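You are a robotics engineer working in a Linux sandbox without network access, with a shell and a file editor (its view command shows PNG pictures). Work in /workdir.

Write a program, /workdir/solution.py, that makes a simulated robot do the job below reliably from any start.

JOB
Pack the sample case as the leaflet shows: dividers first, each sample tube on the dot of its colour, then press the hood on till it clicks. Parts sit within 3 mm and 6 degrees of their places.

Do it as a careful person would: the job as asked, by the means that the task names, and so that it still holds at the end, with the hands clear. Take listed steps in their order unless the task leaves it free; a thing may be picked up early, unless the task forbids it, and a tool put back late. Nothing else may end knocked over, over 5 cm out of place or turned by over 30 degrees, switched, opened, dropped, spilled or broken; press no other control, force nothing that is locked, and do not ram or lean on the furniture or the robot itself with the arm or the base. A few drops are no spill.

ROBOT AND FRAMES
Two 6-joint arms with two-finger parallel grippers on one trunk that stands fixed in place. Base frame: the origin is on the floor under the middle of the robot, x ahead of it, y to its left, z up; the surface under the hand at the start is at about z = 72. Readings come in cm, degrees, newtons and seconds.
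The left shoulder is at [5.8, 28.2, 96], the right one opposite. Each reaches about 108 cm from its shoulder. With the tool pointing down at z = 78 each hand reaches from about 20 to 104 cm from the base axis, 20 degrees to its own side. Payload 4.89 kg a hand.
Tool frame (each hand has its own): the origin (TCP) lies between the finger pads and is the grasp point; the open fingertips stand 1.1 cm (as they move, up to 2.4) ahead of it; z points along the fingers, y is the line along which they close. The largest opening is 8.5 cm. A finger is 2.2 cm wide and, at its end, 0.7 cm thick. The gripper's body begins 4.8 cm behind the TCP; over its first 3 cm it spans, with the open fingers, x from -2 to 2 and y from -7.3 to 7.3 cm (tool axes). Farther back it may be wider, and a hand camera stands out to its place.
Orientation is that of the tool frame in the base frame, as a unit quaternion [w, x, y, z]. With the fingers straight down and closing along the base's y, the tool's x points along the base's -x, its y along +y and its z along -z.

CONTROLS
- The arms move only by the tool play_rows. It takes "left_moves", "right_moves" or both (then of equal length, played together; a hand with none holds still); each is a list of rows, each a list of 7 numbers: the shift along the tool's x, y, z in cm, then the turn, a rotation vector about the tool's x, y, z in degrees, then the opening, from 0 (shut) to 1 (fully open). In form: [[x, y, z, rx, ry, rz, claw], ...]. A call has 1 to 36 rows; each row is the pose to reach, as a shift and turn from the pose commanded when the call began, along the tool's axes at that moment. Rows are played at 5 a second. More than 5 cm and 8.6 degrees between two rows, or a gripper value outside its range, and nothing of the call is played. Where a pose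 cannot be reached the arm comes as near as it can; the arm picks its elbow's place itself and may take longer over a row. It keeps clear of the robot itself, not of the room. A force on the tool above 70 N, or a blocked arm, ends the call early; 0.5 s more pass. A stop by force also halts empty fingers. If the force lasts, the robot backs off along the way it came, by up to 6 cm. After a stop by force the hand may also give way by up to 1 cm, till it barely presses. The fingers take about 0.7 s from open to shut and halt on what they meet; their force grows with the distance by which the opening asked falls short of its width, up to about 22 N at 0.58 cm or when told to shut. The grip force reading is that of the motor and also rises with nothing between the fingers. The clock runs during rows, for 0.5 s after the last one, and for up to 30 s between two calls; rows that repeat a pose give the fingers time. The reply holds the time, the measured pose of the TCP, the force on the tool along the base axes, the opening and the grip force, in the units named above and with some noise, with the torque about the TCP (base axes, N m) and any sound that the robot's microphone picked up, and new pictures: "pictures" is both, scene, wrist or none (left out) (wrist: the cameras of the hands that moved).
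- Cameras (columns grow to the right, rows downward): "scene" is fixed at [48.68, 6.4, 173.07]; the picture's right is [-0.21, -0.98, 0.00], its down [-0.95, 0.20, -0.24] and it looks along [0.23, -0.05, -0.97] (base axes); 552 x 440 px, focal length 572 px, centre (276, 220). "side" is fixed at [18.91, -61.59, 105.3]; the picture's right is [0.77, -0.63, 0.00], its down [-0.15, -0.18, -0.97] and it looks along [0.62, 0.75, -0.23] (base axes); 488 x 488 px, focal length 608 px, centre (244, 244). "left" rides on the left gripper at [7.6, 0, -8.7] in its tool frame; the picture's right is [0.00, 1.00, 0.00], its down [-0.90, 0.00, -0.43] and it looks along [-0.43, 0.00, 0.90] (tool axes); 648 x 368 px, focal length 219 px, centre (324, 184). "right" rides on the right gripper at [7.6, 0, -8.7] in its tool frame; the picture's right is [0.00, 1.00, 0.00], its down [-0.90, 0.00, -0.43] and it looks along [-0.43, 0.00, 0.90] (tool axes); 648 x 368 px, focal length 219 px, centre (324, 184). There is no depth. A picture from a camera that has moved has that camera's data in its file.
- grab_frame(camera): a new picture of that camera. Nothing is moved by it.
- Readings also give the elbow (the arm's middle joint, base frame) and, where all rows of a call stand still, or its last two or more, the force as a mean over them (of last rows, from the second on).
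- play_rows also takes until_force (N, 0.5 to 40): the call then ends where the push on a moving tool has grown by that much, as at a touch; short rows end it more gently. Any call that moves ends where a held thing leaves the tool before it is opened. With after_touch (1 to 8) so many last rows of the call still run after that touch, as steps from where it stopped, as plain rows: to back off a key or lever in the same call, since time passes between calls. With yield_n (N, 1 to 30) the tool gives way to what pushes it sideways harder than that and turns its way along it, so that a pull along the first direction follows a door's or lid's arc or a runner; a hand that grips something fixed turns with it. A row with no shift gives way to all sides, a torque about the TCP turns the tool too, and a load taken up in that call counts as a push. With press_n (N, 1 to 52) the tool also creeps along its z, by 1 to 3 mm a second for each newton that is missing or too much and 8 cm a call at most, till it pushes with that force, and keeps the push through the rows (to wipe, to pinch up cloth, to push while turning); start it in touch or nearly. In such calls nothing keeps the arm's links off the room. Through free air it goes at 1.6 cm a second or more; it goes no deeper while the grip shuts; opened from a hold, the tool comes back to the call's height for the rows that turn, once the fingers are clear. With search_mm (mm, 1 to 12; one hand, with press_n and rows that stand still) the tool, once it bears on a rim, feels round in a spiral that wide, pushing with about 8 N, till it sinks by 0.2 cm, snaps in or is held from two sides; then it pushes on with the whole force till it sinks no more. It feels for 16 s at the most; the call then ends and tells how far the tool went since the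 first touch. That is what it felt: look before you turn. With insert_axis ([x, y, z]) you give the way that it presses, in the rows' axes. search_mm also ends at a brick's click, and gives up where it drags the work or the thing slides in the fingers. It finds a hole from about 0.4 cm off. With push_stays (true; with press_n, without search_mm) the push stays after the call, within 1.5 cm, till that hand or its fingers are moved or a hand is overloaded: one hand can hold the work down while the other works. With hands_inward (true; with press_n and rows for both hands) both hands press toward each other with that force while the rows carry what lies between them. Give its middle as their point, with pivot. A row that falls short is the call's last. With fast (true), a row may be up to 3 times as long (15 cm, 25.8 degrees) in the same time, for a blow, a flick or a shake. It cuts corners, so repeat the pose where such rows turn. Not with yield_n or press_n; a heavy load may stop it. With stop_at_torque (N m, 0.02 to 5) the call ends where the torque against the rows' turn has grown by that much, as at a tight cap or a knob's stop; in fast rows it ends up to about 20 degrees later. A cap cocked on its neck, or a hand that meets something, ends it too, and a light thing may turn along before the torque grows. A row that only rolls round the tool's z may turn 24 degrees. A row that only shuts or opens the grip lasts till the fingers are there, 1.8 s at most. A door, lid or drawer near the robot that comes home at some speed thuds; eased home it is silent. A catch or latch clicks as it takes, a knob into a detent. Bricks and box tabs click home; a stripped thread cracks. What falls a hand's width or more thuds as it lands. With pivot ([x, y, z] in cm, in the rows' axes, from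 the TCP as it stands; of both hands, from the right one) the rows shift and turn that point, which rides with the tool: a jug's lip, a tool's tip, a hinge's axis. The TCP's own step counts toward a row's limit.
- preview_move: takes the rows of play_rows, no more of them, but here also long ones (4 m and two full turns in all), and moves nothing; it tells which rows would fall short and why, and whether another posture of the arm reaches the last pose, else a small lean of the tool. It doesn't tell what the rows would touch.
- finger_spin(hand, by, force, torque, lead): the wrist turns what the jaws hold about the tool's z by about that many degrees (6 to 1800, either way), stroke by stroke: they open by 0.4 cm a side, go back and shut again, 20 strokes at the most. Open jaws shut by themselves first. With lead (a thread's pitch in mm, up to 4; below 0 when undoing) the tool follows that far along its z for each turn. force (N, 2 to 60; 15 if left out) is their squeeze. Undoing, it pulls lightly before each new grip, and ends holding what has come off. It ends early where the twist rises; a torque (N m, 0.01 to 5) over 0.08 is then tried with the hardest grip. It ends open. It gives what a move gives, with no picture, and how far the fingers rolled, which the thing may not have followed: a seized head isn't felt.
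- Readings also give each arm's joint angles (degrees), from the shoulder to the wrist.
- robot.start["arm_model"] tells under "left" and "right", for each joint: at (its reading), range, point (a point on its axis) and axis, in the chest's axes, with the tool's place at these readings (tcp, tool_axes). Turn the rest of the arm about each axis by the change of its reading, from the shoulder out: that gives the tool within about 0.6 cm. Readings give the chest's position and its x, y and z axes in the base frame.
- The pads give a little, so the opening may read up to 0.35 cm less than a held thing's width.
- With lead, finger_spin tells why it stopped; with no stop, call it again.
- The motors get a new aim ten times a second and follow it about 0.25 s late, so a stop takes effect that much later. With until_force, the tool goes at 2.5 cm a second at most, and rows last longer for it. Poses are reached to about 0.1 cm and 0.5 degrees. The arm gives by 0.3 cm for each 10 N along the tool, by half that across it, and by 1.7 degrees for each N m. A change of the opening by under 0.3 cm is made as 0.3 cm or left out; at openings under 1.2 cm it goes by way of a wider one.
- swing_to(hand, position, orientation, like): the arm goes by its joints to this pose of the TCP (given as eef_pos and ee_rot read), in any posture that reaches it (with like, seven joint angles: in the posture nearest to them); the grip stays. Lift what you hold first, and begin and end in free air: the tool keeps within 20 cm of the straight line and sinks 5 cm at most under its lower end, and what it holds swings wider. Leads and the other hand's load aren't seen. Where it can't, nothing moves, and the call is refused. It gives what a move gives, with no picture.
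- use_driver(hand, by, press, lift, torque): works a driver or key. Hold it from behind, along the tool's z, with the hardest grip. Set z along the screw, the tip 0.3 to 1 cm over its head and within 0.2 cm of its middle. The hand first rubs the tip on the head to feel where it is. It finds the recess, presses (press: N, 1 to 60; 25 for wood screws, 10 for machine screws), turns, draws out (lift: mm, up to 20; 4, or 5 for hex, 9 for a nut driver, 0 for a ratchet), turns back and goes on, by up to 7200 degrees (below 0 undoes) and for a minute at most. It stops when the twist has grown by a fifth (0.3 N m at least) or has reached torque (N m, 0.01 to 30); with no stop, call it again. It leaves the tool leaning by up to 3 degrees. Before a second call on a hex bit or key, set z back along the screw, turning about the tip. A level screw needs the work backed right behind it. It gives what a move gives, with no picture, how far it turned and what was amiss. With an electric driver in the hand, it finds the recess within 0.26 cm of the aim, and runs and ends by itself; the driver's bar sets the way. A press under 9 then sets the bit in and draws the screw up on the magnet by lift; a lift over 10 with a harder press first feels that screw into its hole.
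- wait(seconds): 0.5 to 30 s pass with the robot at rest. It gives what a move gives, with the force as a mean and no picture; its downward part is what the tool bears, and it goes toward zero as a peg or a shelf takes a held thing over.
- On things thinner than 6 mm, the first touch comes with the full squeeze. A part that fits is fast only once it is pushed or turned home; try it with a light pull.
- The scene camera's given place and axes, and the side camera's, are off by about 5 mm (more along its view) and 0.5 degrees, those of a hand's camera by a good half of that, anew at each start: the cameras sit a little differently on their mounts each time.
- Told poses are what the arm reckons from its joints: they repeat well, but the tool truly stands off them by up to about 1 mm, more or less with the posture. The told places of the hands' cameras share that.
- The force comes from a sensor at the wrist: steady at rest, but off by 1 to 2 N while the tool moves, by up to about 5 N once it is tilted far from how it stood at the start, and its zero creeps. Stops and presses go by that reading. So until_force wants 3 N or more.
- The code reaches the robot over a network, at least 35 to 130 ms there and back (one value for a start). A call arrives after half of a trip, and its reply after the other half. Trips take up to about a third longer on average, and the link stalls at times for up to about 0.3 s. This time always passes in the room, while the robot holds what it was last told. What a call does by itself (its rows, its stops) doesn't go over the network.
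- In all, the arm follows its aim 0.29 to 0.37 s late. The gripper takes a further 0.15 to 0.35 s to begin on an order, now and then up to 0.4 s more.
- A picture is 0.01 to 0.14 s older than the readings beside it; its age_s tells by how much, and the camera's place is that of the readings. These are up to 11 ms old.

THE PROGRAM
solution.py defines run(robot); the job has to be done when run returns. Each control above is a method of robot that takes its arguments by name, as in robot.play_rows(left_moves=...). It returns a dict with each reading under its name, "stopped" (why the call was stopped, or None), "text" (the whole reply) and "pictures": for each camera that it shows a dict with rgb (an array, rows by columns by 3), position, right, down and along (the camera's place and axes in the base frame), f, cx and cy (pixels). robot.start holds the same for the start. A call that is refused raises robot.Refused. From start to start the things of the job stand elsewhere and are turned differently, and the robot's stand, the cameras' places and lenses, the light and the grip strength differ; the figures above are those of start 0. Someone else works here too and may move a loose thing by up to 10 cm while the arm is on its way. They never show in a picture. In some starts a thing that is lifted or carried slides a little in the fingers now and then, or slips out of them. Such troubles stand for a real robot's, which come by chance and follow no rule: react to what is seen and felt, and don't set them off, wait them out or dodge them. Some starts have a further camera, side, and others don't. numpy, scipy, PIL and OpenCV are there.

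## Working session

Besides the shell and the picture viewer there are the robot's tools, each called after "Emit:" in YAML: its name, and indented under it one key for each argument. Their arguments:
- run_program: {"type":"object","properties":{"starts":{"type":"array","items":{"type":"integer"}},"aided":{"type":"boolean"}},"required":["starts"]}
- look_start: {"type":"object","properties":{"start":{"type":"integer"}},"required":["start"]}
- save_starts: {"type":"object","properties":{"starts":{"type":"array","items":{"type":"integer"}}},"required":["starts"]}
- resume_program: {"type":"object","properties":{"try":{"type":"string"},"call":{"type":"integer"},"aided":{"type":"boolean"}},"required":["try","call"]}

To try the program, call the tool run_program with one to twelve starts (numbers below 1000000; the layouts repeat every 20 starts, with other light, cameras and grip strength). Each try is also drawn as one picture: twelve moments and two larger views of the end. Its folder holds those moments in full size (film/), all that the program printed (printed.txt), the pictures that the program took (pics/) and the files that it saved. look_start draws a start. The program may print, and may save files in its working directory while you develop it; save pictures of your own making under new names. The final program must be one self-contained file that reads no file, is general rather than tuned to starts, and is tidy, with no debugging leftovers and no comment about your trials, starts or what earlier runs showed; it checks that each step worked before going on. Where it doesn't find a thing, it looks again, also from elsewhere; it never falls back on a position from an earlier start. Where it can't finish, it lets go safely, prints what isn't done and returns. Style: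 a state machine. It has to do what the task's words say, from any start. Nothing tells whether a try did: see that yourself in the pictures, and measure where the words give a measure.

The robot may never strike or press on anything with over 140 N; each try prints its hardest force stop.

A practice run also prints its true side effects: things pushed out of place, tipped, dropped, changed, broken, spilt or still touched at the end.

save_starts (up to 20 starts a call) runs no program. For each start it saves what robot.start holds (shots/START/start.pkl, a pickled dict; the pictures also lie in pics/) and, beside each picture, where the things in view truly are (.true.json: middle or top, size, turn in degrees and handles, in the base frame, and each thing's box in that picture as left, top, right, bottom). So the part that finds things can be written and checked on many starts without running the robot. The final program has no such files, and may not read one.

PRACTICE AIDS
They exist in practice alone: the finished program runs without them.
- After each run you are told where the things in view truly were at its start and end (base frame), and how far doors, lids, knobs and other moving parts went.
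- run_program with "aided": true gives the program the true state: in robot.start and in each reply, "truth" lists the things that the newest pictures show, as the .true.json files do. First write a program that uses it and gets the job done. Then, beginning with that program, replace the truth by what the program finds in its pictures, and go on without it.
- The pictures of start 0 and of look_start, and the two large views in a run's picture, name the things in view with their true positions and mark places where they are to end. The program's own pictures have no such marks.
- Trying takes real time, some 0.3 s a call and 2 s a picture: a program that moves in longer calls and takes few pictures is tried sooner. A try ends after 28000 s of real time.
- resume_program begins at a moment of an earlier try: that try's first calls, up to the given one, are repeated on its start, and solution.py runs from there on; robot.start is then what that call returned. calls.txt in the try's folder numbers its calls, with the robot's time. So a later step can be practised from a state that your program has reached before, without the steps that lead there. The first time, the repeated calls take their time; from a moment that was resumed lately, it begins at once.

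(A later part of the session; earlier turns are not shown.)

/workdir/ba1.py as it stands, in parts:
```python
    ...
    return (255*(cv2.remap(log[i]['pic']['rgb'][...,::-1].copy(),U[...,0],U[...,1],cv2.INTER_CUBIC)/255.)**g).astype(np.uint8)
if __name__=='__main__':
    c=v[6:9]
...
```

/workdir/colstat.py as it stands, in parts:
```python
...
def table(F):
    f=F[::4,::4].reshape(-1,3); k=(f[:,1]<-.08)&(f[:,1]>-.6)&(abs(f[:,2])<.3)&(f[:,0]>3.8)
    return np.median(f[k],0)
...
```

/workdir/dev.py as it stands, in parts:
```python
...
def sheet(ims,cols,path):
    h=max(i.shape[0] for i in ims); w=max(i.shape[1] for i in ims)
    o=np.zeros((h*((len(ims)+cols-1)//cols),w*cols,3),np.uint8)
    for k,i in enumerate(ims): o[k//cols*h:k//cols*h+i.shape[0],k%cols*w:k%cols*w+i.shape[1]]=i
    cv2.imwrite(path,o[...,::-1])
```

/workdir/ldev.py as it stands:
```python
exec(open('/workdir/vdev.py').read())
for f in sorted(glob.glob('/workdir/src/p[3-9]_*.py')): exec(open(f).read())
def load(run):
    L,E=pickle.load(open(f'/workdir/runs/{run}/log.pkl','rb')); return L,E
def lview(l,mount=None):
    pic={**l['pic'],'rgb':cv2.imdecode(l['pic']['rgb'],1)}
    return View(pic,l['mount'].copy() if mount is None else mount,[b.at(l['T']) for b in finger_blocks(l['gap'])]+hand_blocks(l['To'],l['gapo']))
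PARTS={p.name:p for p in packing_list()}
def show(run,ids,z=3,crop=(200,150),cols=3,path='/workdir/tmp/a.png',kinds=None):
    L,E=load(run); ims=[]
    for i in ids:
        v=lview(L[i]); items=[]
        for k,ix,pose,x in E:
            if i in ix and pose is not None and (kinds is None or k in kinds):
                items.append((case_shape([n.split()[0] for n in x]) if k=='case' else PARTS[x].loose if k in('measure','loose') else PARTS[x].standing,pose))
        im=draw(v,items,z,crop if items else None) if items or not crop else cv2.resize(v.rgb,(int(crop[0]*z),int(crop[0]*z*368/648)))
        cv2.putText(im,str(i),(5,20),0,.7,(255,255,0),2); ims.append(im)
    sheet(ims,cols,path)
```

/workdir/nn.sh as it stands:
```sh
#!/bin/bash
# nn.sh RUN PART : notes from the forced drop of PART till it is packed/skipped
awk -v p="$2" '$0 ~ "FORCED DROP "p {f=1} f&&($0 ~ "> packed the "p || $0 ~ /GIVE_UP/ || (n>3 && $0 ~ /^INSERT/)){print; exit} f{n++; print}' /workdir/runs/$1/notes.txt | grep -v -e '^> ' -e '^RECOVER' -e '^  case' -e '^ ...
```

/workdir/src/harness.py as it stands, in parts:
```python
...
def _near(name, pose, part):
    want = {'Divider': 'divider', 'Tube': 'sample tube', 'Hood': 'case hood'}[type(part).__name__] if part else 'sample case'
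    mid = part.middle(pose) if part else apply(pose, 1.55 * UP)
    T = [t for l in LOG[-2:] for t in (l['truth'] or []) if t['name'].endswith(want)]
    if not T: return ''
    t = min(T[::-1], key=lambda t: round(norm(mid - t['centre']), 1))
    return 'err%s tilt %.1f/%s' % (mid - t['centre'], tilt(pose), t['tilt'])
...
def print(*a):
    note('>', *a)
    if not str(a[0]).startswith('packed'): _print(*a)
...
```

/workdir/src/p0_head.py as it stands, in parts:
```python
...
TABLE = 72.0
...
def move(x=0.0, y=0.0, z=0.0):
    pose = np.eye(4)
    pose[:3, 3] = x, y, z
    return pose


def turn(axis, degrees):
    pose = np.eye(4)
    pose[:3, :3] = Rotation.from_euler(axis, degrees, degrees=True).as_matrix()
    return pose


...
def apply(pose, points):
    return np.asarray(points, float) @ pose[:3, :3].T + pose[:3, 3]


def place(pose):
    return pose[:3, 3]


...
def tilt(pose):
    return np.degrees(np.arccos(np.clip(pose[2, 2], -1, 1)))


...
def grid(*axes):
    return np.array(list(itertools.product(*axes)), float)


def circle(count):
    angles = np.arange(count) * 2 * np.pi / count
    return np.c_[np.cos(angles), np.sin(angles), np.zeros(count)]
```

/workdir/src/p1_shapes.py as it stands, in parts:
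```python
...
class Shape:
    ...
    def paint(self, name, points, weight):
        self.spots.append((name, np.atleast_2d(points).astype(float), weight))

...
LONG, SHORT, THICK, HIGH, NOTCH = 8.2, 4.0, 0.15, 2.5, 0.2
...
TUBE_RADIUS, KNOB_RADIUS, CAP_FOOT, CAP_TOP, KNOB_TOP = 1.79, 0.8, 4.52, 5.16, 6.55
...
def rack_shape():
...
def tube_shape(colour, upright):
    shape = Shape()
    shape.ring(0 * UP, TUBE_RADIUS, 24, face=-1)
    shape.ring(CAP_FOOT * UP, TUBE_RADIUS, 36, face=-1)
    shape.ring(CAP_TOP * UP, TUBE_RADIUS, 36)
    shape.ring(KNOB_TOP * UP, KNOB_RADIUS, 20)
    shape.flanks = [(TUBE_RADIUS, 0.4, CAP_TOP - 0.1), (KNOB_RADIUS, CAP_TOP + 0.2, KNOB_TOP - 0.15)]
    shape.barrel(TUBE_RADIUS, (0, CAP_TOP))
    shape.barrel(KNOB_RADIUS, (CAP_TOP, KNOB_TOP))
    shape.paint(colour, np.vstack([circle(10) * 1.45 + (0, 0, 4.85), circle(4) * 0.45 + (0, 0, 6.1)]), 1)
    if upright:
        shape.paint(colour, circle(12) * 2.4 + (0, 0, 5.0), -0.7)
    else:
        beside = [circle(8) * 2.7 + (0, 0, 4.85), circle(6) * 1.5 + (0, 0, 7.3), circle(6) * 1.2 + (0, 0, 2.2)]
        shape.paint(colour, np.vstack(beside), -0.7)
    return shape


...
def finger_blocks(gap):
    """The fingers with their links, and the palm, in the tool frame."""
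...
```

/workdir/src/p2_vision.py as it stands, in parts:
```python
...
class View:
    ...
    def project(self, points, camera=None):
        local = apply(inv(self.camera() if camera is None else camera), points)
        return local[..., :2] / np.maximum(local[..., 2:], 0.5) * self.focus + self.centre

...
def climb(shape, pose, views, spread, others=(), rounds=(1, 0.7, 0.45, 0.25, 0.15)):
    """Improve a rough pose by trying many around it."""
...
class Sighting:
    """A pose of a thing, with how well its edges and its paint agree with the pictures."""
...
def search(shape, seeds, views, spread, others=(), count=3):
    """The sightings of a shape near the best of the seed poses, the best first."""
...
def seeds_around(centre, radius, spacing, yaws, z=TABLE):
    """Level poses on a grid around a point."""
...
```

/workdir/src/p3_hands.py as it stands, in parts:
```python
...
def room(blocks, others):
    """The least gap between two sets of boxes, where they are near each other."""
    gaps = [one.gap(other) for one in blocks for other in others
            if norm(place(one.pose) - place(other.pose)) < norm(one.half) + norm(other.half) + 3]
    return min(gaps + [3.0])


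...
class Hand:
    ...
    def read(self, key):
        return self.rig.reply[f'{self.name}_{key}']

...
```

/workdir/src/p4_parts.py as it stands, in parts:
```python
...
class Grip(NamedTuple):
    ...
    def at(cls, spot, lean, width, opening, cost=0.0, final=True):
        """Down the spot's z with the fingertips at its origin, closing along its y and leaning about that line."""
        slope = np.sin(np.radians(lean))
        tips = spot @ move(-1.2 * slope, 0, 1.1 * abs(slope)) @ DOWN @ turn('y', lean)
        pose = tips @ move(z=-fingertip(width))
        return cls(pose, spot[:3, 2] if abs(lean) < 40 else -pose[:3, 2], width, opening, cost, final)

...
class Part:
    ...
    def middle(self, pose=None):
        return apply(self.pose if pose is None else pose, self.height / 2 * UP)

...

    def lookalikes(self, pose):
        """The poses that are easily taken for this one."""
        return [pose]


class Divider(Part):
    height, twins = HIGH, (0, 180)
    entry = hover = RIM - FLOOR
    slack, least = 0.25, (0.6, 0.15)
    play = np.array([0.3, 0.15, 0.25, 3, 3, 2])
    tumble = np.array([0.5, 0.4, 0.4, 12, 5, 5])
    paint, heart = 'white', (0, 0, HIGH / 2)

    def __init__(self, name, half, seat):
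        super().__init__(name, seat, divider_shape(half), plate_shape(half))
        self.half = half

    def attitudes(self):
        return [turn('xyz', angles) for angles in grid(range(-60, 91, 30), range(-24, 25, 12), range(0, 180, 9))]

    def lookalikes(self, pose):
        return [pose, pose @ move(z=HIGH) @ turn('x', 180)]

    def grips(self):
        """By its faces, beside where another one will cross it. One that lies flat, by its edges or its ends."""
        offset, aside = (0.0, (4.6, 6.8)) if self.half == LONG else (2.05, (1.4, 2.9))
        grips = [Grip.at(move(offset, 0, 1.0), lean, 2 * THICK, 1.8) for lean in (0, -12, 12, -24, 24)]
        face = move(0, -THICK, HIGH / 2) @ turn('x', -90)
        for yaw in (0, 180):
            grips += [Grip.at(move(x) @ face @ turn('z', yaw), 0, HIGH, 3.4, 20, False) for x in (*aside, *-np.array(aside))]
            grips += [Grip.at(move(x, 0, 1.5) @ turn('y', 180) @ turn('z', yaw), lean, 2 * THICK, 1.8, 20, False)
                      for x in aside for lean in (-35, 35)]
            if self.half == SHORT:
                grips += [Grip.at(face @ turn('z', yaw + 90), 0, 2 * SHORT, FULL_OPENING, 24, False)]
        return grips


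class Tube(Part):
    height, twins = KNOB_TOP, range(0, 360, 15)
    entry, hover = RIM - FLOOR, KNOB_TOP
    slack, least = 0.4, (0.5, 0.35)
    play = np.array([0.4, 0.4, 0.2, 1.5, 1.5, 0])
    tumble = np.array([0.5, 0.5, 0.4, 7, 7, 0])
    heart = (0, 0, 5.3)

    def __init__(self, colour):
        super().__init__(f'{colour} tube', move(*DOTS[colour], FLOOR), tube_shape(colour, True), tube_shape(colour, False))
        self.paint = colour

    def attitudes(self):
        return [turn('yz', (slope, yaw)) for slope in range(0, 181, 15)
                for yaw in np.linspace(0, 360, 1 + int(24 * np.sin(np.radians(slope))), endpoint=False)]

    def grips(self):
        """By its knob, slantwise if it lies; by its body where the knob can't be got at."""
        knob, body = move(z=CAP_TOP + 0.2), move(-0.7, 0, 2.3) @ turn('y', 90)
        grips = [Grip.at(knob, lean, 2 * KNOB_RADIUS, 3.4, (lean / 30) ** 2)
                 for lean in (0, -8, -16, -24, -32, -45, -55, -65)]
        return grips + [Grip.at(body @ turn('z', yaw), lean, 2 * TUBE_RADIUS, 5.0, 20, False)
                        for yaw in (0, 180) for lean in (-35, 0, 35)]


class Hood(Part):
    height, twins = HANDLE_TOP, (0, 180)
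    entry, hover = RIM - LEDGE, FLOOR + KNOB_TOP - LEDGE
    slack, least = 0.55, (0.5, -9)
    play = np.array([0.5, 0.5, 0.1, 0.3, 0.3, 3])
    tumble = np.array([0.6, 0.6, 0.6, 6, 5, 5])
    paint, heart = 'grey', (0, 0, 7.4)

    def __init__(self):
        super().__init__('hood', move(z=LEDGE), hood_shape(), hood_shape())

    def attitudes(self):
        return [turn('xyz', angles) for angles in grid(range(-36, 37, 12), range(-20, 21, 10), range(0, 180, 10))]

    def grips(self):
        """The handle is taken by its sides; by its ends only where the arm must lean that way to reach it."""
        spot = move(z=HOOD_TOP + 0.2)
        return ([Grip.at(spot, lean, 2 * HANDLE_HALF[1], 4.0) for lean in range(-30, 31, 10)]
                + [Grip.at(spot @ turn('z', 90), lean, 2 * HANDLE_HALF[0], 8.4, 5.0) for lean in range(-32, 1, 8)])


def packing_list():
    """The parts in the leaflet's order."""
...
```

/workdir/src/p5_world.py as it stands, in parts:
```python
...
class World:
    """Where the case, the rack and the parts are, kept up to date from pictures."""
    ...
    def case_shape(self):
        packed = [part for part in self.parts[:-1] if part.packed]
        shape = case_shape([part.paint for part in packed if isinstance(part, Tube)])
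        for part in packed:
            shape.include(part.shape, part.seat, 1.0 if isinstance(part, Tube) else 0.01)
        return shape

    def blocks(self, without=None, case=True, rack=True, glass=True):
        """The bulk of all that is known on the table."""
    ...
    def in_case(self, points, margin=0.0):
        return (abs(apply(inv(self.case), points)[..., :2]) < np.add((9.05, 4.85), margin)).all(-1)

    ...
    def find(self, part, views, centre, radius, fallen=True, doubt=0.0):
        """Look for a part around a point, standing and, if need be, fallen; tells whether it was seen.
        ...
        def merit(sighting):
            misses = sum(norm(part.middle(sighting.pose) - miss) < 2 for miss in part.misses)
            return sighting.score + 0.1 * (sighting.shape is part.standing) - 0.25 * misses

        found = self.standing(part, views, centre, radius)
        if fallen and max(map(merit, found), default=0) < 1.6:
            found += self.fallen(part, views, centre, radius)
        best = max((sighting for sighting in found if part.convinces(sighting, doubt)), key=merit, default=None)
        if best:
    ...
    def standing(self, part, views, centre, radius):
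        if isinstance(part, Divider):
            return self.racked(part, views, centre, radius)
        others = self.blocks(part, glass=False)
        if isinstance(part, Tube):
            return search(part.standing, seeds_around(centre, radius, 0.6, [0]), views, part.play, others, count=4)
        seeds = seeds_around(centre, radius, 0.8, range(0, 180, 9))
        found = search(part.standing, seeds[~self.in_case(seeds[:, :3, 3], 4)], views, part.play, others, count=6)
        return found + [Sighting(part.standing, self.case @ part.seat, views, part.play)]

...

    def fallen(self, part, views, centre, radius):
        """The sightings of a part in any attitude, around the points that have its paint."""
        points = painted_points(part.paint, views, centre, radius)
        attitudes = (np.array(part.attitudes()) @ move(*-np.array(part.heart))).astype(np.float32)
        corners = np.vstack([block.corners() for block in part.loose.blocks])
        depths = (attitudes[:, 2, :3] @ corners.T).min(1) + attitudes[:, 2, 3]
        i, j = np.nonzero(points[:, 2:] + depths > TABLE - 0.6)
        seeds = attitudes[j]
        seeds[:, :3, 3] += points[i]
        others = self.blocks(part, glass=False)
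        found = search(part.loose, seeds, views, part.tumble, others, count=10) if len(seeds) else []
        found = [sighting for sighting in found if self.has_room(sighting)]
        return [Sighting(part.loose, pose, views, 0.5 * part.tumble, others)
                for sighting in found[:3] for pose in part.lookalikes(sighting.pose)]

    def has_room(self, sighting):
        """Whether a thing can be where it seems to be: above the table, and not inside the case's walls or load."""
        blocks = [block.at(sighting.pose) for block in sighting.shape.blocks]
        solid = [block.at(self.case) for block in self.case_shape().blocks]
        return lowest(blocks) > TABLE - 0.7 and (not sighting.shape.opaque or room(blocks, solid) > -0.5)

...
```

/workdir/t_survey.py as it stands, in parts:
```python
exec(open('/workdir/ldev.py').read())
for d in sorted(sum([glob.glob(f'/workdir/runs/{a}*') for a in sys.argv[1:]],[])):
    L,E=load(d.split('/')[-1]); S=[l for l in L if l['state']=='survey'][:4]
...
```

View /workdir/tmp/a.png

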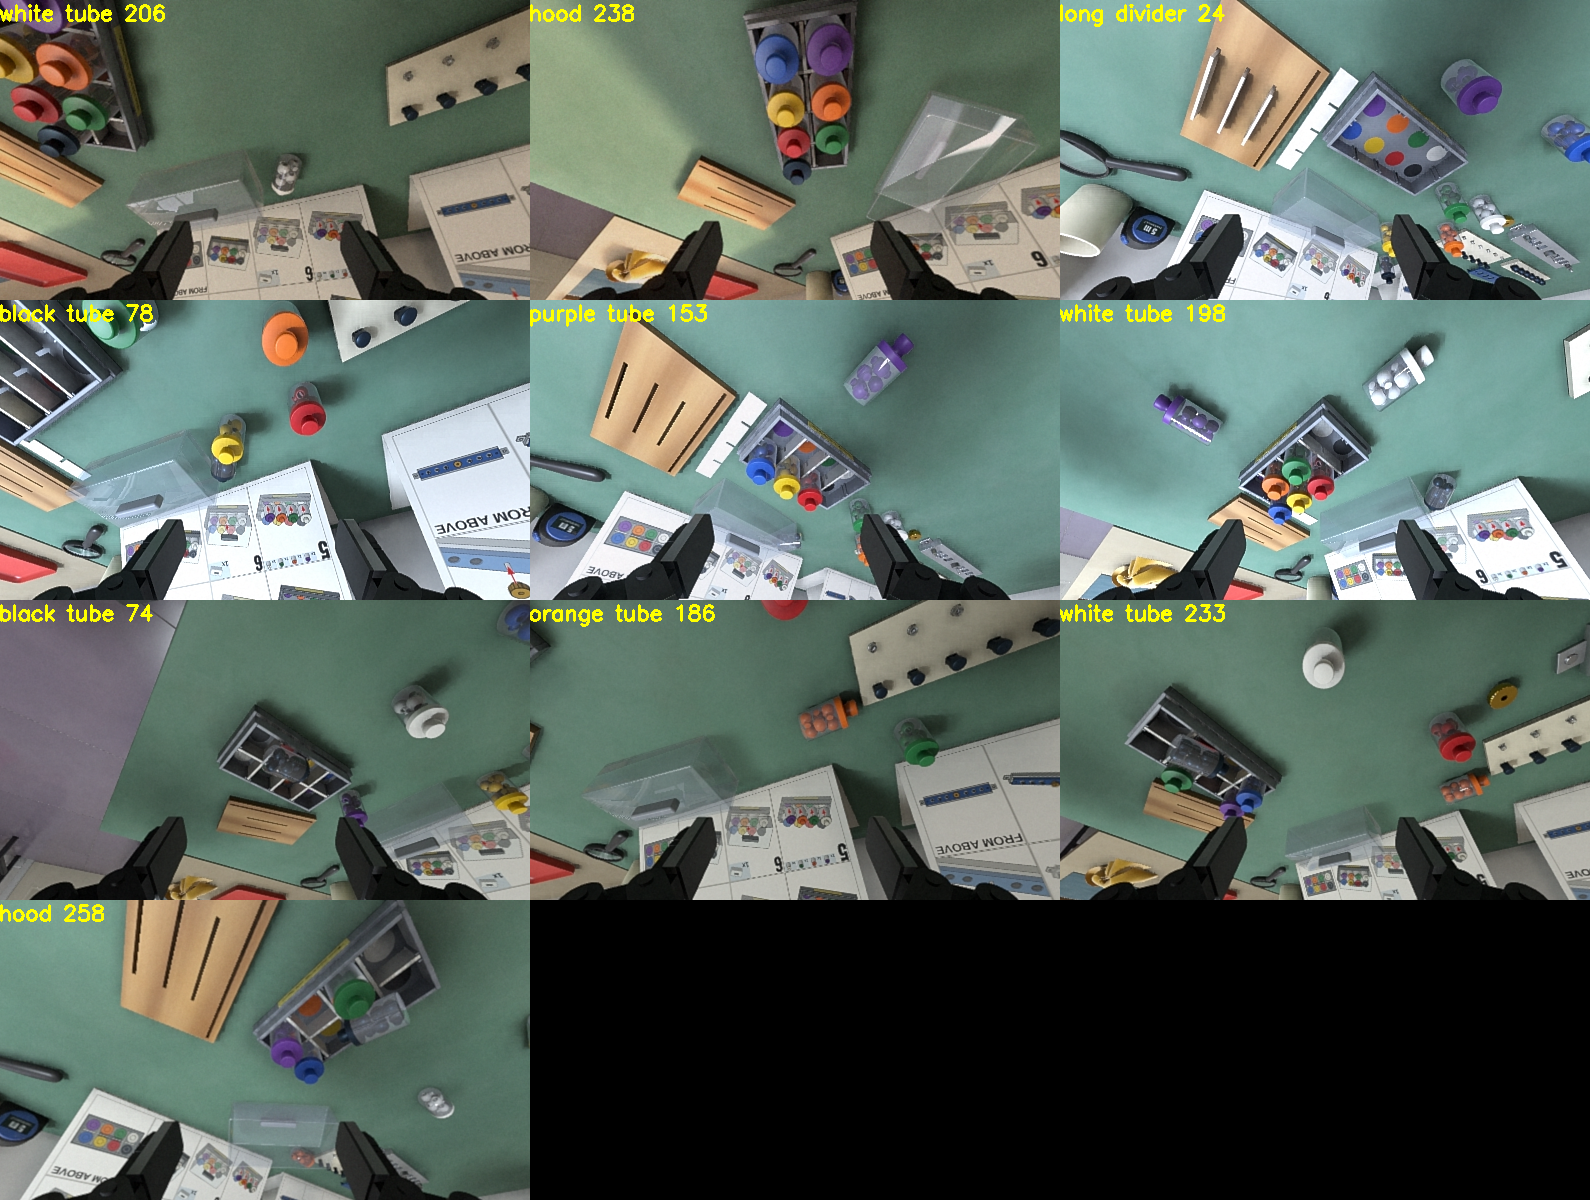

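```bash
cd /workdir && grep -h -i "left the tool\|slip" runs/00[56]_start*/printed.txt runs/00[56]_start*/calls.txt 2>/dev/null | cut -c1-160 | head -20; python - <<'E'
exec(open('ldev.py').read())
L,E=load('017_start111'); print([t for t in L[199]['truth'] if 'tube' in t['name']][-1])
# dataset of finds of loose parts
D=[]
for run in ('014_start106','017_start110','017_start111','017_start112'):
    L,E=load(run); S=pickle.load(open(f'runs/{run}/snap.pkl','rb')); seen=set()
    N=open(f'runs/{run}/notes.txt').read()
    order={p.name:i for i,p in enumerate(packing_list())}
    for k,ix,pose,x in E:
        if k not in('find','loose') or len(ix)<2 or tuple(ix) in seen: continue
        st=L[ix[0]]['state']
        if st not in('seek','locate') or len(ix)>3: continue
        seen.add(tuple(ix))
        snap=S[max(c for c in S if c<L[ix[0]]['call'])]
        D.append((run,x,st,ix,snap))
print(len(D))
from collections import Counter
print(Counter((r[-3:],x,st) for r,x,st,ix,s in D if st=='seek'))
E
```

```text
      ! stopped in row 4 (right hand): the held thing left the tool; the commanded pose is now the measured one ['stopped in row 4 (right hand): the held thing 
{'name': 'sample tube', 'centre': [52.6, -5.5, 73.8], 'size': [3.6, 3.6, 6.6], 'yaw': -86.0, 'tilt': 90, 'foot_top_z': [71.6, 76.0]}
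172
Counter({('112', 'hood', 'seek'): 7, ('112', 'black tube', 'seek'): 6, ('110', 'white tube', 'seek'): 5, ('110', 'hood', 'seek'): 5, ('111', 'white tube', 'seek'): 5, ('111', 'long divider', 'seek'): 4, ('111', 'purple tube', 'seek'): 4, ('112', 'orange tube', 'seek'): 4, ('110', 'second short divider', 'seek'): 3, ('111', 'black tube', 'seek'): 3, ('112', 'white tube', 'seek'): 3, ('106', 'first short divider', 'seek'): 2, ('110', 'black tube', 'seek'): 2, ('111', 'yellow tube', 'seek'): 2, ('110', 'long divider', 'seek'): 1, ('110', 'yellow tube', 'seek'): 1, ('110', 'purple tube', 'seek'): 1, ('110', 'green tube', 'seek'): 1, ('111', 'second short divider', 'seek'): 1, ('111', 'green tube', 'seek'): 1, ('111', 'hood', 'seek'): 1, ('112', 'long divider', 'seek'): 1, ('112', 'second short divider', 'seek'): 1, ('112', 'yellow tube', 'seek'): 1, ('112', 'purple tube', 'seek'): 1, ('112', 'green tube', 'seek'): 1})
```

```bash
cd /workdir && cat > t_fall.py <<'E'
exec(open('/workdir/ldev.py').read())
def cases(runs,per=3):
    for run in runs:
        L,E=load(run); S=pickle.load(open(f'/workdir/runs/{run}/snap.pkl','rb')); seen=set(); cnt={}
        for k,ix,pose,x in E:
            if k not in('find','loose') or not 2<=len(ix)<=3 or tuple(ix) in seen: continue
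            st=L[ix[0]]['state']
            if st not in('seek','locate'): continue
            seen.add(tuple(ix)); s=S[max(c for c in S if c<L[ix[0]]['call'])]
            w=World(); w.case,w.rack=s['case'],s['rack']
            P=s['parts'] if isinstance(s['parts'],dict) else {p.name:v for p,v in zip(w.parts,s['parts'])}
            w.parts[:]=[p for p in w.parts if p.name in P]
            for p in w.parts: p.pose,p.packed,p.inspected,lo=P[p.name]; p.shape=p.loose if lo else p.standing
            part=[p for p in w.parts if p.name==x][0]
            if st=='locate' and not cnt.get((x,'seek')): continue
            cnt[x,st]=cnt.get((x,st),0)+1
            if cnt[x,st]>per or part.pose is None: continue
            want={'Divider':'divider','Tube':'sample tube','Hood':'case hood'}[type(part).__name__]
            T=[t for i in ix for t in (L[i]['truth'] or []) if t['name'].endswith(want)]
            T=[t for t in T if t['tilt']>20 or all(q is part or q.pose is None or norm(q.middle()-t['centre'])>1.2 for q in w.parts)]
            yield run,st,ix,w,part,[lview(L[i]) for i in ix],T
if __name__=='__main__':
    kind=sys.argv[1]; runs=[d.split('/')[-1] for a in sys.argv[2:] for d in sorted(glob.glob(f'/workdir/runs/{a}*'))]; good=n=0; t0=time.process_time(); G=[]
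    for run,st,ix,w,part,V,T in cases(runs,2):
        if kind not in part.name: continue
        c=np.r_[part.middle()[:2],TABLE+2]; part.pose=None
        if not T or min(norm(np.subtract(t['centre'],c)[:2]) for t in T)>(19 if st=='seek' else 11): continue
        ok=w.find(part,V,c,20 if st=='seek' else 13); n+=1; line='none'
        if ok:
            t=min(T,key=lambda t:norm(part.middle()-t['centre'])); e=part.middle()-t['centre']; dt=tilt(part.pose)-t['tilt']
            s=Sighting(part.shape,part.pose,V,0.01*part.play,w.blocks(part,glass=False))
            line='%s tilt %.0f/%d %.2f+%.2f'%(e,tilt(part.pose),t['tilt'],s.edges,s.paint)
            if norm(e)<.35 and abs(dt)<4: good+=1; G.append((round(s.edges,2),round(s.paint,2))); continue
        print(run[-3:],part.name,st,ix,line,[(t['centre'],t['tilt']) for t in T if t['tilt']>20][:1] if line=='none' else '',flush=True)
    print(good,'of',n,'cpu/find %.1f'%((time.process_time()-t0)/n),'weakest',[tuple(map(float,g)) for g in sorted(G)[:5]],min(g[1] for g in G))
E
python - <<'E'
def sub(f,a,b,n=1):
    s=open('/workdir/src/'+f).read(); assert s.count(a)>=1,(f,a); open('/workdir/src/'+f,'w').write(s.replace(a,b) if n==0 else s.replace(a,b,n))
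sub('p1_shapes.py','''        beside = [circle(8) * 2.7 + (0, 0, 4.85), circle(6) * 1.5 + (0, 0, 7.3), circle(6) * 1.2 + (0, 0, 2.2)]
        shape.paint(colour, np.vstack(beside), -0.7)
''','''        beads = grid([0], (-0.9, 0, 0.9), (0.8, 2.0, 3.2))
        shape.paint(colour, beads, 0.3)
        shape.paint('mat', beads, -0.5)
        shape.paint(colour, np.vstack([grid([0], (-2.5, 2.5), (1, 3, 4.85)), grid([0], (-1.5, 1.5), (6.2, 6.7)),
                                       grid([0], (-0.5, 0.5), (-1.3, 7.5))]), -0.9)
''')
sub('p4_parts.py','''    paint, heart = 'white', (0, 0, HIGH / 2)
''','''    paint, heart = 'white', (0, 0, HIGH / 2)
    rests = [np.eye(4), move(z=HIGH) @ turn('x', 180), move(0, HIGH / 2, THICK) @ turn('x', 90)]
''')
sub('p4_parts.py','''    heart = (0, 0, 5.3)
''','''    heart = (0, 0, 5.3)
    rests = [move(-KNOB_TOP / 2, 0, TUBE_RADIUS) @ turn('y', 90)]
''')
sub('p4_parts.py','''    paint, heart = 'grey', (0, 0, 7.4)
''','''    paint, heart = 'grey', (0, 0, 7.4)
    rests = []
''')
sub('p5_world.py','''            return sighting.score + 0.1 * (sighting.shape is part.standing) - 0.25 * misses

        found = self.standing(part, views, centre, radius)
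        if fallen and max(map(merit, found), default=0) < 1.6:
            found += self.fallen(part, views, centre, radius)
''','''            return sighting.score + sighting.bonus - 0.25 * misses

        found = []
        for finder, bonus in ((self.standing, 0.1), (self.lying, 0.12), (self.fallen, 0))[:3 if fallen else 1]:
            if max(map(merit, found), default=0) < 1.6:
                for sighting in finder(part, views, centre, radius):
                    sighting.bonus = bonus
                    found.append(sighting)
''')
sub('p5_world.py','''    def fallen(self, part''','''    def lying(self, part, views, centre, radius):
        """The sightings of a part in the ways in which it can lie on the bare table."""
        found, others = [], self.blocks(part, glass=False)
        spots = seeds_around(centre, radius, 0.6, range(0, 360, 10))
        spots = spots[~self.in_case(spots[:, :3, 3])]
        for rest in part.rests:
            upward = abs(rest[2, :3]) > 0.7
            spread = np.r_[np.where(upward, 0.08, 0.5), np.where(upward, 6, 0.5)]
            found += search(part.loose, spots @ rest.astype(np.float32), views, spread, others, count=8)
        return [sighting for sighting in found if self.has_room(sighting)]

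    def fallen(self, part''')
E
(python t_fall.py tube 017 > tmp/o1.txt & python t_fall.py divider 017 014_start106 > tmp/o2.txt; wait); cat tmp/o1.txt tmp/o2.txt
```

```text
111 black tube seek [77, 78, 79] none [([86.5, 10.5, 73.8], 90)]
111 black tube seek [80, 81, 82] none [([86.5, 10.5, 73.8], 90)]
111 green tube seek [177, 178, 179] none [([86.5, 10.5, 73.8], 90)]
111 green tube locate [180, 181] none [([86.5, 10.5, 73.8], 90)]
112 black tube seek [73, 74, 75] none [([52.2, 3.2, 76.3], 104)]
112 black tube seek [76, 77, 78] none [([52.2, 3.2, 76.3], 104)]
112 yellow tube seek [129, 130, 131] [ 0.59  0.13 -0.12] tilt 90/90 0.59+0.68 
112 orange tube locate [188, 189] [-0.01  0.74 -0.11] tilt 90/90 0.62+0.66 
112 orange tube locate [194, 195] [-0.01  0.71 -0.08] tilt 90/90 0.61+0.67 
112 green tube seek [212, 213, 214] none [([52.2, 3.0, 76.2], 104)]
112 green tube locate [215, 216] none [([52.2, 3.0, 76.2], 104)]
31 of 42 cpu/find 3.8 weakest [(0.65, 0.73), (0.68, 0.88), (0.75, 0.48), (0.75, 0.66), (0.75, 0.79)] 0.35
110 second short divider locate [48, 49] [-0.01  0.04 -0.01] tilt 180/1 0.88+0.63 
111 second short divider seek [49, 50, 51] [-4.23 -0.17  0.06] tilt 90/90 0.94+0.84 
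112 long divider seek [23, 24, 25] [-0.26 -0.21  0.72] tilt 142/12 0.73+0.49 
106 first short divider locate [34, 35] [-0.66  1.74  0.2 ] tilt 180/90 0.84+0.75 
106 first short divider locate [40, 41] [-0.73  1.72  0.21] tilt 180/90 0.88+0.74 
14 of 19 cpu/find 8.6 weakest [(0.8, 0.75), (0.83, 0.59), (0.88, 0.59), (0.88, 0.6), (0.92, 0.63)] 0.59
```

```bash
cd /workdir && python - <<'E'
exec(open('ldev.py').read())
out=[]
for run,ids,pt in (('017_start111',(77,78,79),(86.5,10.5,73.8)),('017_start112',(73,74,75),(52.2,3.2,76.3)),('017_start112',(188,189,23),(80.5,29.2,73.8))):
    L,E=load(run)
    for i in ids:
        v=lview(L[i]); q=pt if i!=23 else [t for t in L[i]['truth'] if 'long' in t['name']][0]['centre']
        c=v.project(np.array([q],float))[0]; w,h=(130,90) if i!=23 else (195,135)
        x0=int(np.clip(c[0]-w/2,0,648-w)); y0=int(np.clip(c[1]-h/2,0,368-h))
        im=cv2.resize(v.rgb[y0:y0+h,x0:x0+w],(455,315),interpolation=cv2.INTER_CUBIC); cv2.putText(im,str(i),(5,20),0,.7,(255,255,0),2); out.append(im)
sheet(out,3,'tmp/a.png')
E
```

```text
(no output)
```

View /workdir/tmp/a.png

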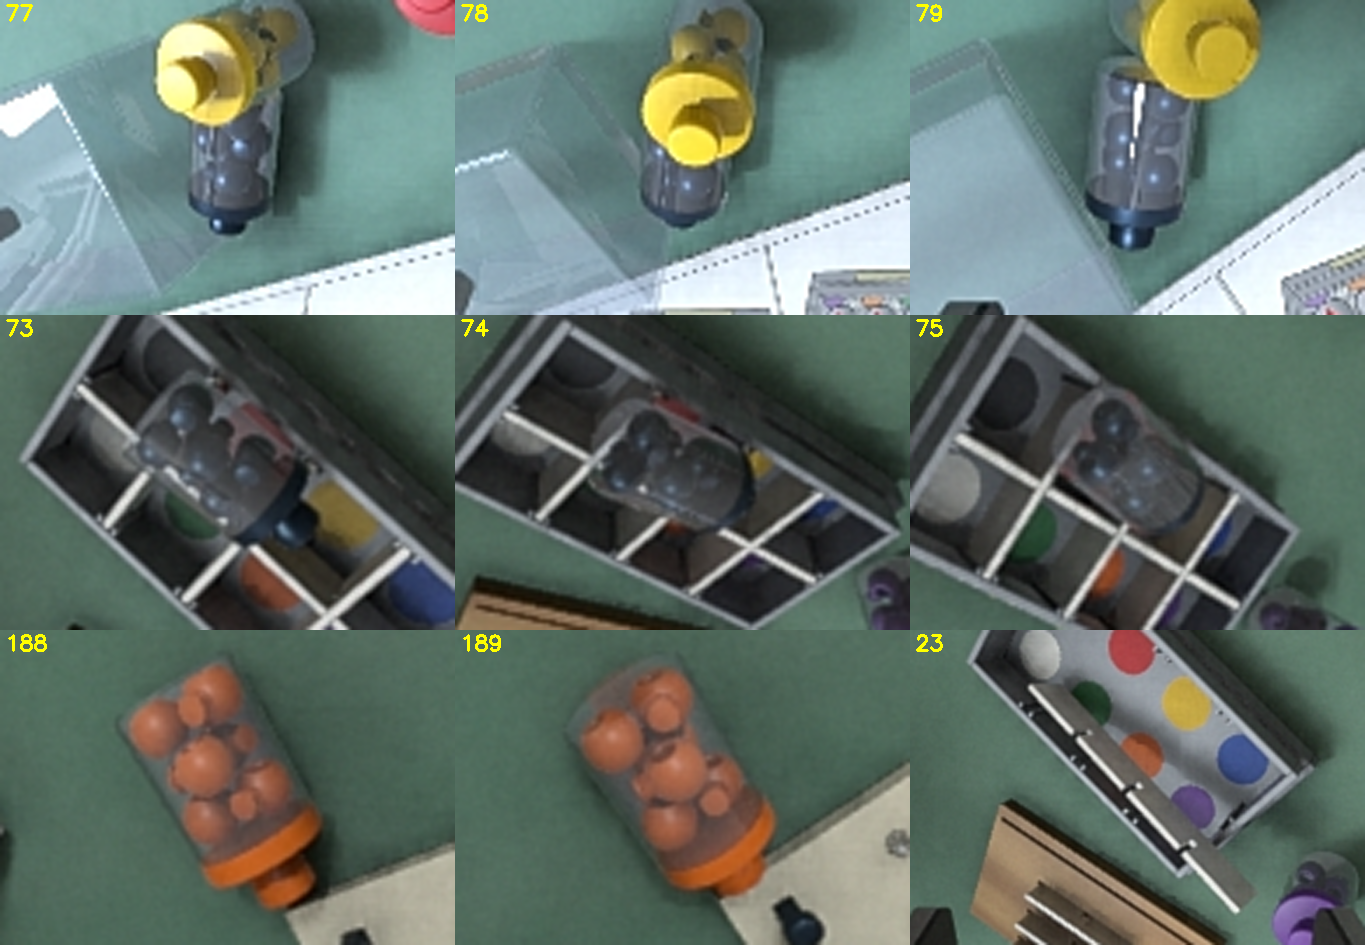

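```bash
cd /workdir && python - <<'E'
def sub(f,a,b,n=1):
    s=open('/workdir/src/'+f).read(); assert s.count(a)>=1,(f,a); open('/workdir/src/'+f,'w').write(s.replace(a,b) if n==0 else s.replace(a,b,n))
sub('p1_shapes.py','''    shape.paint(colour, np.vstack([circle(10) * 1.45 + (0, 0, 4.85), circle(4) * 0.45 + (0, 0, 6.1)]), 1)
    if upright:
''','''    if upright:
        shape.paint(colour, np.vstack([circle(10) * 1.45 + (0, 0, 4.85), circle(4) * 0.45 + (0, 0, 6.1)]), 1)
''')
sub('p1_shapes.py','''        beads = grid([0], (-0.9, 0, 0.9), (0.8, 2.0, 3.2))
''','''        upper, beads = circle(18)[6:13], grid([0], (-0.9, 0, 0.9), (0.8, 2.0, 3.2))
        shape.paint(colour, np.vstack([upper * 1.7 + (0, 0, 4.9), upper[1::2] * 0.6 + (0, 0, 5.7),
                                       upper[1::2] * 0.6 + (0, 0, 6.25)]), 1)
''')
sub('p4_parts.py','''    def grips(self):
        """By its knob''','''    def lookalikes(self, pose):
        return [pose @ move(z=shift) for shift in (0, -0.6, 0.6)]

    def grips(self):
        """By its knob''')
sub('p5_world.py','''            if max(map(merit, found), default=0) < 1.6:''','''            if max(map(merit, found), default=0) < (1.6 if finder == self.lying else 1.8):''')
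sub('p5_world.py','''            found += search(part.loose, spots @ rest.astype(np.float32), views, spread, others, count=8)
        return [sighting for sighting in found if self.has_room(sighting)]
''','''            found += self.polish(part, spots @ rest.astype(np.float32), views, spread)
        return found
''')
sub('p5_world.py','''        found, others = [], self.blocks(part, glass=False)
''','''        found = []
''')
sub('p5_world.py','''        others = self.blocks(part, glass=False)
        found = search(part.loose, seeds, views, part.tumble, others, count=10) if len(seeds) else []
        found = [sighting for sighting in found if self.has_room(sighting)]
        return [Sighting(part.loose, pose, views, 0.5 * part.tumble, others)
                for sighting in found[:3] for pose in part.lookalikes(sighting.pose)]
''','''        return self.polish(part, seeds, views, part.tumble) if len(seeds) else []

    def polish(self, part, seeds, views, spread):
        """Search for a fallen part, then try again from the best finds and from the poses that look like them."""
        others = self.blocks(part, glass=False)
        found = list(filter(self.has_room, search(part.loose, seeds, views, spread, others, count=12)))[:3]
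        starts = [pose for sighting in found for pose in part.lookalikes(sighting.pose)]
        starts += [climb(part.loose, sighting.pose, views, spread, others) for sighting in found]
        return found + list(filter(self.has_room, (Sighting(part.loose, pose, views, spread, others) for pose in starts)))
''')
s=open('/workdir/t_fall.py').read()
s=s.replace("T=[t for t in T if t['tilt']>20 or","T=[t for t in T if all(norm(np.subtract(t['centre'],o))>1 for n,o in old.items() if n!=x)]\n            if st=='seek' and cnt[x,st]==1 and [t for t in T if t['tilt']>20]: old[x]=[t for t in T if t['tilt']>20][0]['centre']\n            T=[t for t in T if t['tilt']>20 or").replace("cnt={}","cnt={}; old={}")
open('/workdir/t_fall.py','w').write(s)
E
(python t_fall.py tube 017 > tmp/o1.txt & python t_fall.py divider 017 014_start106 > tmp/o2.txt; wait); cat tmp/o1.txt tmp/o2.txt
```

```text
112 green tube seek [212, 213, 214] [0.6  0.02 0.01] tilt 90/90 0.69+0.42 
41 of 42 cpu/find 6.5 weakest [(0.68, 0.94), (0.7, 0.36), (0.7, 0.85), (0.73, 0.42), (0.74, 0.77)] 0.36
110 second short divider locate [48, 49] [-0.01  0.04 -0.  ] tilt 180/1 0.88+0.63 
111 second short divider seek [49, 50, 51] [ -0.53 -12.08  -2.05] tilt 89/99 0.94+0.84 
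112 long divider seek [23, 24, 25] [ 0.08 -0.55  0.25] tilt 144/12 0.81+0.48 
106 first short divider locate [34, 35] [-0.82  1.73  0.3 ] tilt 180/90 0.84+0.72 
106 first short divider locate [40, 41] [-0.82  1.73  0.21] tilt 0/90 0.88+0.71 
14 of 19 cpu/find 16.5 weakest [(0.83, 0.61), (0.88, 0.59), (0.89, 0.59), (0.91, 0.95), (0.92, 0.64)] 0.59
```

```bash
cd /workdir && ./nn.sh 017_start111 "purple" 150 | grep -v fallen | head -14; grep -n -B3 -A1 "right hand did not get there" runs/017_start112/notes.txt | cut -c1-200 | head -8; ./nn.sh 017_start111 "yellow" 150 | grep -v fallen | head -16; head -c 1500 runs/017_start111/calls.txt | tail -c 600; python - <<'E'
exec(open('t_fall.py').read().split("if __name__")[0])
S=pickle.load(open('runs/017_start111/snap.pkl','rb'))
def world(s):
    w=World(); w.case,w.rack=s['case'],s['rack']; P=s['parts']; w.parts[:]=[p for p in w.parts if p.name in P]
    for p in w.parts: p.pose,p.packed,p.inspected,lo=P[p.name]; p.shape=p.loose if lo else p.standing
    return w
w=world(S[44]); T=S[44]['aims'][1]; print(T, w.parts[0].pose)
for b in finger_blocks(3.43): print(np.round(b.half,2), 'case %.2f rack %.2f'%(room([b.at(T)],[c.at(w.case) for c in case_shape().blocks]), room([b.at(T)],[c.at(w.rack) for c in w.rack_shape.blocks])))
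print(apply(inv(w.rack),place(T)),apply(inv(w.case),place(T)))
show('017_start111',[26,28],z=2.4,crop=(260,170),cols=2,kinds=('loose',))
E
```

```text
FORCED DROP purple tube u 0.57 [59.03 -4.03 89.29]
SEEK purple tube left #316 t=800
  find purple tube [152, 153, 154] False .41+.19 .41+.16 .41+.11 .54+.45 .50+.42 .51+.46 .36+.52 
  find purple tube [152, 153, 154] .43+.20 .35+.25 .41+.16 .41+.12 .56+.72 .37+.58 .30+.61 err[0.05 0.07 0.  ] tilt 90.3/90 LOOSE
LOCATE purple tube left #320 t=811
  plan ('left', 'cost 10.5 slant 25 width 1.6', True) cpu 0.0
   #322 l [50.31  0.51 88.31] F [0.2, 0.2, -0.8] T [-0.07, 0.04, 0.02] gap 8.53  ['left hand out of reach, approached as far as the arm can: row 19 (r
TROUBLE the left hand did not get there: None
SEEK purple tube left #322 t=825
  find purple tube [155, 156, 157] .37+.35 .39+.19 .32+.38 .42+.27 .34+.67 .80+.71 .43+.70 err[ 0.05  0.02 -0.02] tilt 90.1/90 LOOSE
LOCATE purple tube left #327 t=839
  plan ('left', 'cost 10.4 slant 25 width 1.6', True) cpu 0.1
   #329 l [50.26  0.45 88.26] F [0.1, 0.4, -0.3] T [-0.12, 0.01, 0.04] gap 8.53  ['left hand out of reach, approached as far as the arm can: row 19 (r
TROUBLE the left hand did not get there: None
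738-  find white tube [243, 244, 245] False .42+.50 .35+.38 .37+.40 .43+.37 .35+.70 .41+.68 .33+.75 
739-   #526 l [47.96 41.99 99.98] F [0.3, -0.3, 0.8] T [0.05, 0.0, -0.03] gap 8.53  ['stops so far: 1']
740-   #527 r [44.35 33.88 90.58] F [1.5, -0.6, -1.6] T [0.03, 0.12, -0.02] gap 8.53  ['right hand out of reach, approached as far as the arm can: row 20 (row 20: the arm would meet the other arm; sho
741:TROUBLE the right hand did not get there: None
742:> seek white tube: the right hand did not get there: None
743-RECOVER white tube left #527 t=1276
FORCED DROP yellow tube u 0.77 [75.2   4.17 89.28]
   #229 l [72.26 -1.08 89.29] F [0.3, 0.8, 0.0] T [-0.16, 0.07, 0.01] gap 2.13  ['heard: thud']
SEEK yellow tube left #230 t=618
  find yellow tube [117, 118, 119] .29+.30 .37+.25 .48+.25 .79+.67 .55+.65 .36+.59 .43+.61 err[ 0.04 -0.05 -0.04] tilt 89.2/90 LOOSE
LOCATE yellow tube left #234 t=630
  plan ('left', 'cost 20.6 slant 1 width 3.6', False) cpu 0.6
  find yellow tube [120, 121] .41+.32 .47+.19 .36+.35 .53+.69 .34+.53 .38+.60 .25+.58 err[ 0.81 -0.26  0.12] tilt 116.8/90 LOOSE
PICK yellow tube left #237 t=643
  plan ('left', 'cost 27.1 slant 8 width 3.6', False) cpu 0.4
   #239 l [77.19  0.62 80.08] F [0.0, 0.4, 1.3] T [-0.07, 0.0, 0.0] gap 4.99
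TROUBLE something is in the way
SEEK yellow tube left #240 t=652
  find yellow tube [122, 123, 124] .42+.27 .43+.31 .48+.16 .83+.58 .44+.58 .36+.53 .39+.52 err[-0.02  0.03  0.05] tilt 89.1/90 LOOSE
LOCATE yellow tube left #243 t=658
  plan ('left', 'cost 20.6 slant 1 width 3.6', False) cpu 0.9
  find yellow tube [125, 126] .41+.40 .50+.18 .40+.32 .87+.59 .29+.61 .37+.62 .53+.72 err[ 0.02 -0.   -0.02] tilt 88.9/90 LOOSE

46 138.7 s play_rows
47 140.9 s play_rows
48 143.1 s play_rows
49 154.9 s play_rows
50 158.4 s play_rows
51 160.6 s play_rows
52 162.7 s play_rows
53 171.9 s play_rows
54 175.2 s play_rows
55 177.4 s play_rows
56 179.7 s play_rows
57 189.4 s play_rows
58 193.3 s play_rows
59 196.3 s play_rows
60 198.2 s play_rows
61 201.3 s play_rows
62 202.4 s play_rows
63 204.3 s play_rows
64 206.2 s play_rows
65 208.2 s play_rows
66 211.3 s play_rows
67 214.3 s play_rows
68 217.7 s play_rows
69 219.1 s play_rows
70 219.2 s grab_frame
71 221.0 s play_rows
72 223.2 s play_rows
73 225.7 s play_rows
74 227.6 s[[ -1.    -0.02  -0.    76.64]
 [ -0.02   1.    -0.01 -12.33]
 [  0.    -0.01  -1.    74.9 ]
 [  0.     0.     0.     1.  ]] [[ -1.    -0.    -0.02  72.03]
 [ -0.02   0.01   1.   -13.7 ]
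 [ -0.     1.    -0.01  72.16]
 [  0.     0.     0.     1.  ]]
[2.  4.3 1.6] case 3.00 rack 3.00
[1.1  0.37 1.9 ] case 3.00 rack 0.17
[0.9  0.72 1.4 ] case 3.00 rack 0.64
[1.5  1.15 0.9 ] case 3.00 rack 3.00
[1.5  1.6  2.64] case 3.00 rack 3.00
[1.1  0.37 1.9 ] case 3.00 rack 3.00
[0.9  0.72 1.4 ] case 3.00 rack 3.00
[1.5  1.15 0.9 ] case 3.00 rack 3.00
[1.5  1.6  2.64] case 3.00 rack 3.00
[-3.03 -8.2   2.9 ] [10.62  9.65  2.93]
```

View /workdir/tmp/a.png

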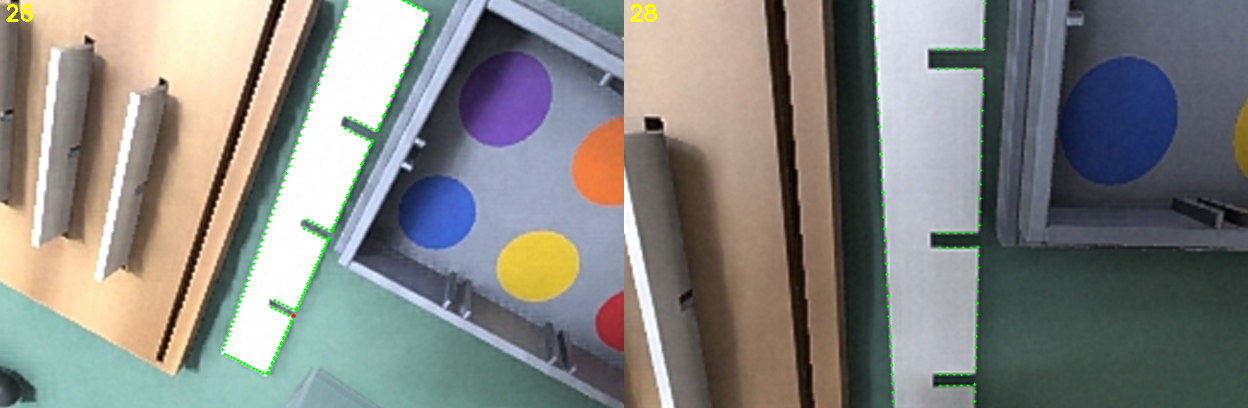

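```bash
cd /workdir && grep -h "out of reach" runs/01[4-7]*/notes.txt | cut -c1-330 | sort | uniq | head -5; python - <<'E'
exec(open('t_fall.py').read().split("if __name__")[0])
S=pickle.load(open('runs/017_start111/snap.pkl','rb'))
print(S[320]['aims'][0], S[322]['aims'][0], S[320]['parts']['purple tube'][0])
E
cat t_plan.py | head -30; python - <<'E'
import pickle
S=pickle.load(open('/workdir/shots/0/start.pkl','rb'))
m=S['arm_model']['left']
print({k:v for k,v in m.items()})
E
```

```text
   #322 l [50.31  0.51 88.31] F [0.2, 0.2, -0.8] T [-0.07, 0.04, 0.02] gap 8.53  ['left hand out of reach, approached as far as the arm can: row 19 (row 19: joint 6 at its end (1 is at the shoulder); short by 2.3 cm and 7.0 degrees)']
   #329 l [50.26  0.45 88.26] F [0.1, 0.4, -0.3] T [-0.12, 0.01, 0.04] gap 8.53  ['left hand out of reach, approached as far as the arm can: row 19 (row 19: joint 6 at its end (1 is at the shoulder); short by 2.2 cm and 7.0 degrees)']
   #336 l [50.33  0.4  88.29] F [0.2, 0.4, -0.7] T [-0.09, 0.03, 0.02] gap 8.53  ['left hand out of reach, approached as far as the arm can: row 19 (row 19: joint 6 at its end (1 is at the shoulder); short by 2.2 cm and 7.0 degrees)']
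   #343 l [50.31  0.4  88.37] F [0.5, 0.4, -0.6] T [-0.08, 0.05, 0.03] gap 8.53  ['left hand out of reach, approached as far as the arm can: row 19 (row 19: joint 6 at its end (1 is at the shoulder); short by 2.2 cm and 7.0 degrees)']
   #527 r [44.35 33.88 90.58] F [1.5, -0.6, -1.6] T [0.03, 0.12, -0.02] gap 8.53  ['right hand out of reach, approached as far as the arm can: row 20 (row 20: the arm would meet the other arm; short by 2.2 cm and 2.0 degrees)', 'stops so far: 1']
[[-1.    0.    0.   47.98]
 [-0.    1.   -0.   42.01]
 [-0.   -0.   -1.   99.96]
 [ 0.    0.    0.    1.  ]] [[ 0.75 -0.66 -0.   50.31]
 [-0.64 -0.72  0.29  0.51]
 [-0.19 -0.22 -0.96 88.31]
 [ 0.    0.    0.    1.  ]] [[ 0.01  0.06 -1.   55.92]
 [ 0.   -1.   -0.06 -5.23]
 [-1.   -0.   -0.01 73.82]
 [ 0.    0.    0.    1.  ]]
exec(open('ldev.py').read())
class R: 
    start=shot(2)
rig=Rig(R); w=World(); w.case=flat(63,0,-94); w.rack=flat(56,-21,2)
def T(part,pose):
    part.pose=pose; t=time.time(); p=plan_grasp(w,part,rig.hands)
    print(part.name, p.hand and (p.hand.name,'%.1f'%p.cost,'slant %.0f'%(180-tilt(p.pose@p.grip.pose)),'lean %.0f'%(180-tilt(p.grip.pose)),p.grip.width,p.grip.final),'%.1fs'%(time.time()-t))
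    if p.hand and not p.grip.final:
        h=plan_hand_over(w,part,p.hand,p.grip); print('   ho',h.hand.name,'%.1f'%h.cost,p.hand.posture(h.pose@p.grip.pose),h.hand.posture(h.pose@h.grip.pose),(h.pose@p.grip.pose)[:3,2],(h.pose@h.grip.pose)[:3,2])
    part.pose=None
P=w.parts
T(P[0],w.rack@move(0,4.5,.5)); T(P[1],w.rack@move(0,-4.5,.5))
for yaw in (0,60,120): 
    T(P[0],flat(75,-14,yaw,72.15)@turn('x',90)); T(P[1],flat(75,-14,yaw,72.15)@turn('x',-90))
for p in P[:4]: p.packed=True
w.set_case(w.case)
T(P[4],flat(60,15,0))
for yaw in range(0,360,45): T(P[4],flat(75,18,yaw,73.79)@turn('y',90))
T(P[-1],flat(78,-8,-80))
{'at': [0.79, 9.45, 0.0, 98.48, 107.98, 89.97, 0.79], 'range': [[-170.0, 170.0], [-95.0, 112.0], [0.0, 0.0], [2.0, 164.0], [-66.0, 273.0], [-170.0, 170.0], [-175.0, 175.0]], 'point': [[6.0, 42.0, 0.0], [5.81, 28.2, 0.0], [5.81, 28.2, 0.0], [12.97, 41.2, 41.92], [50.26, 40.69, 29.85], [50.09, 27.99, 29.85], [60.09, 27.84, 19.86]], 'axis': [[0.0, 0.0, -1.0], [0.0139, 0.9999, 0.0], [0.0, 0.0, 0.0], [0.0139, 0.9999, 0.0], [-0.0139, -0.9999, 0.0], [0.9999, -0.0139, 0.0007], [-0.0007, 0.0005, 1.0]], 'slides': [False, False, False, False, False, False, False], 'tcp': [60.1, 27.84, 5.65], 'tool_axes': [[-1.0, 0.0001, -0.0007], [0.0001, 1.0, -0.0005], [0.0007, -0.0005, -1.0]]}
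```

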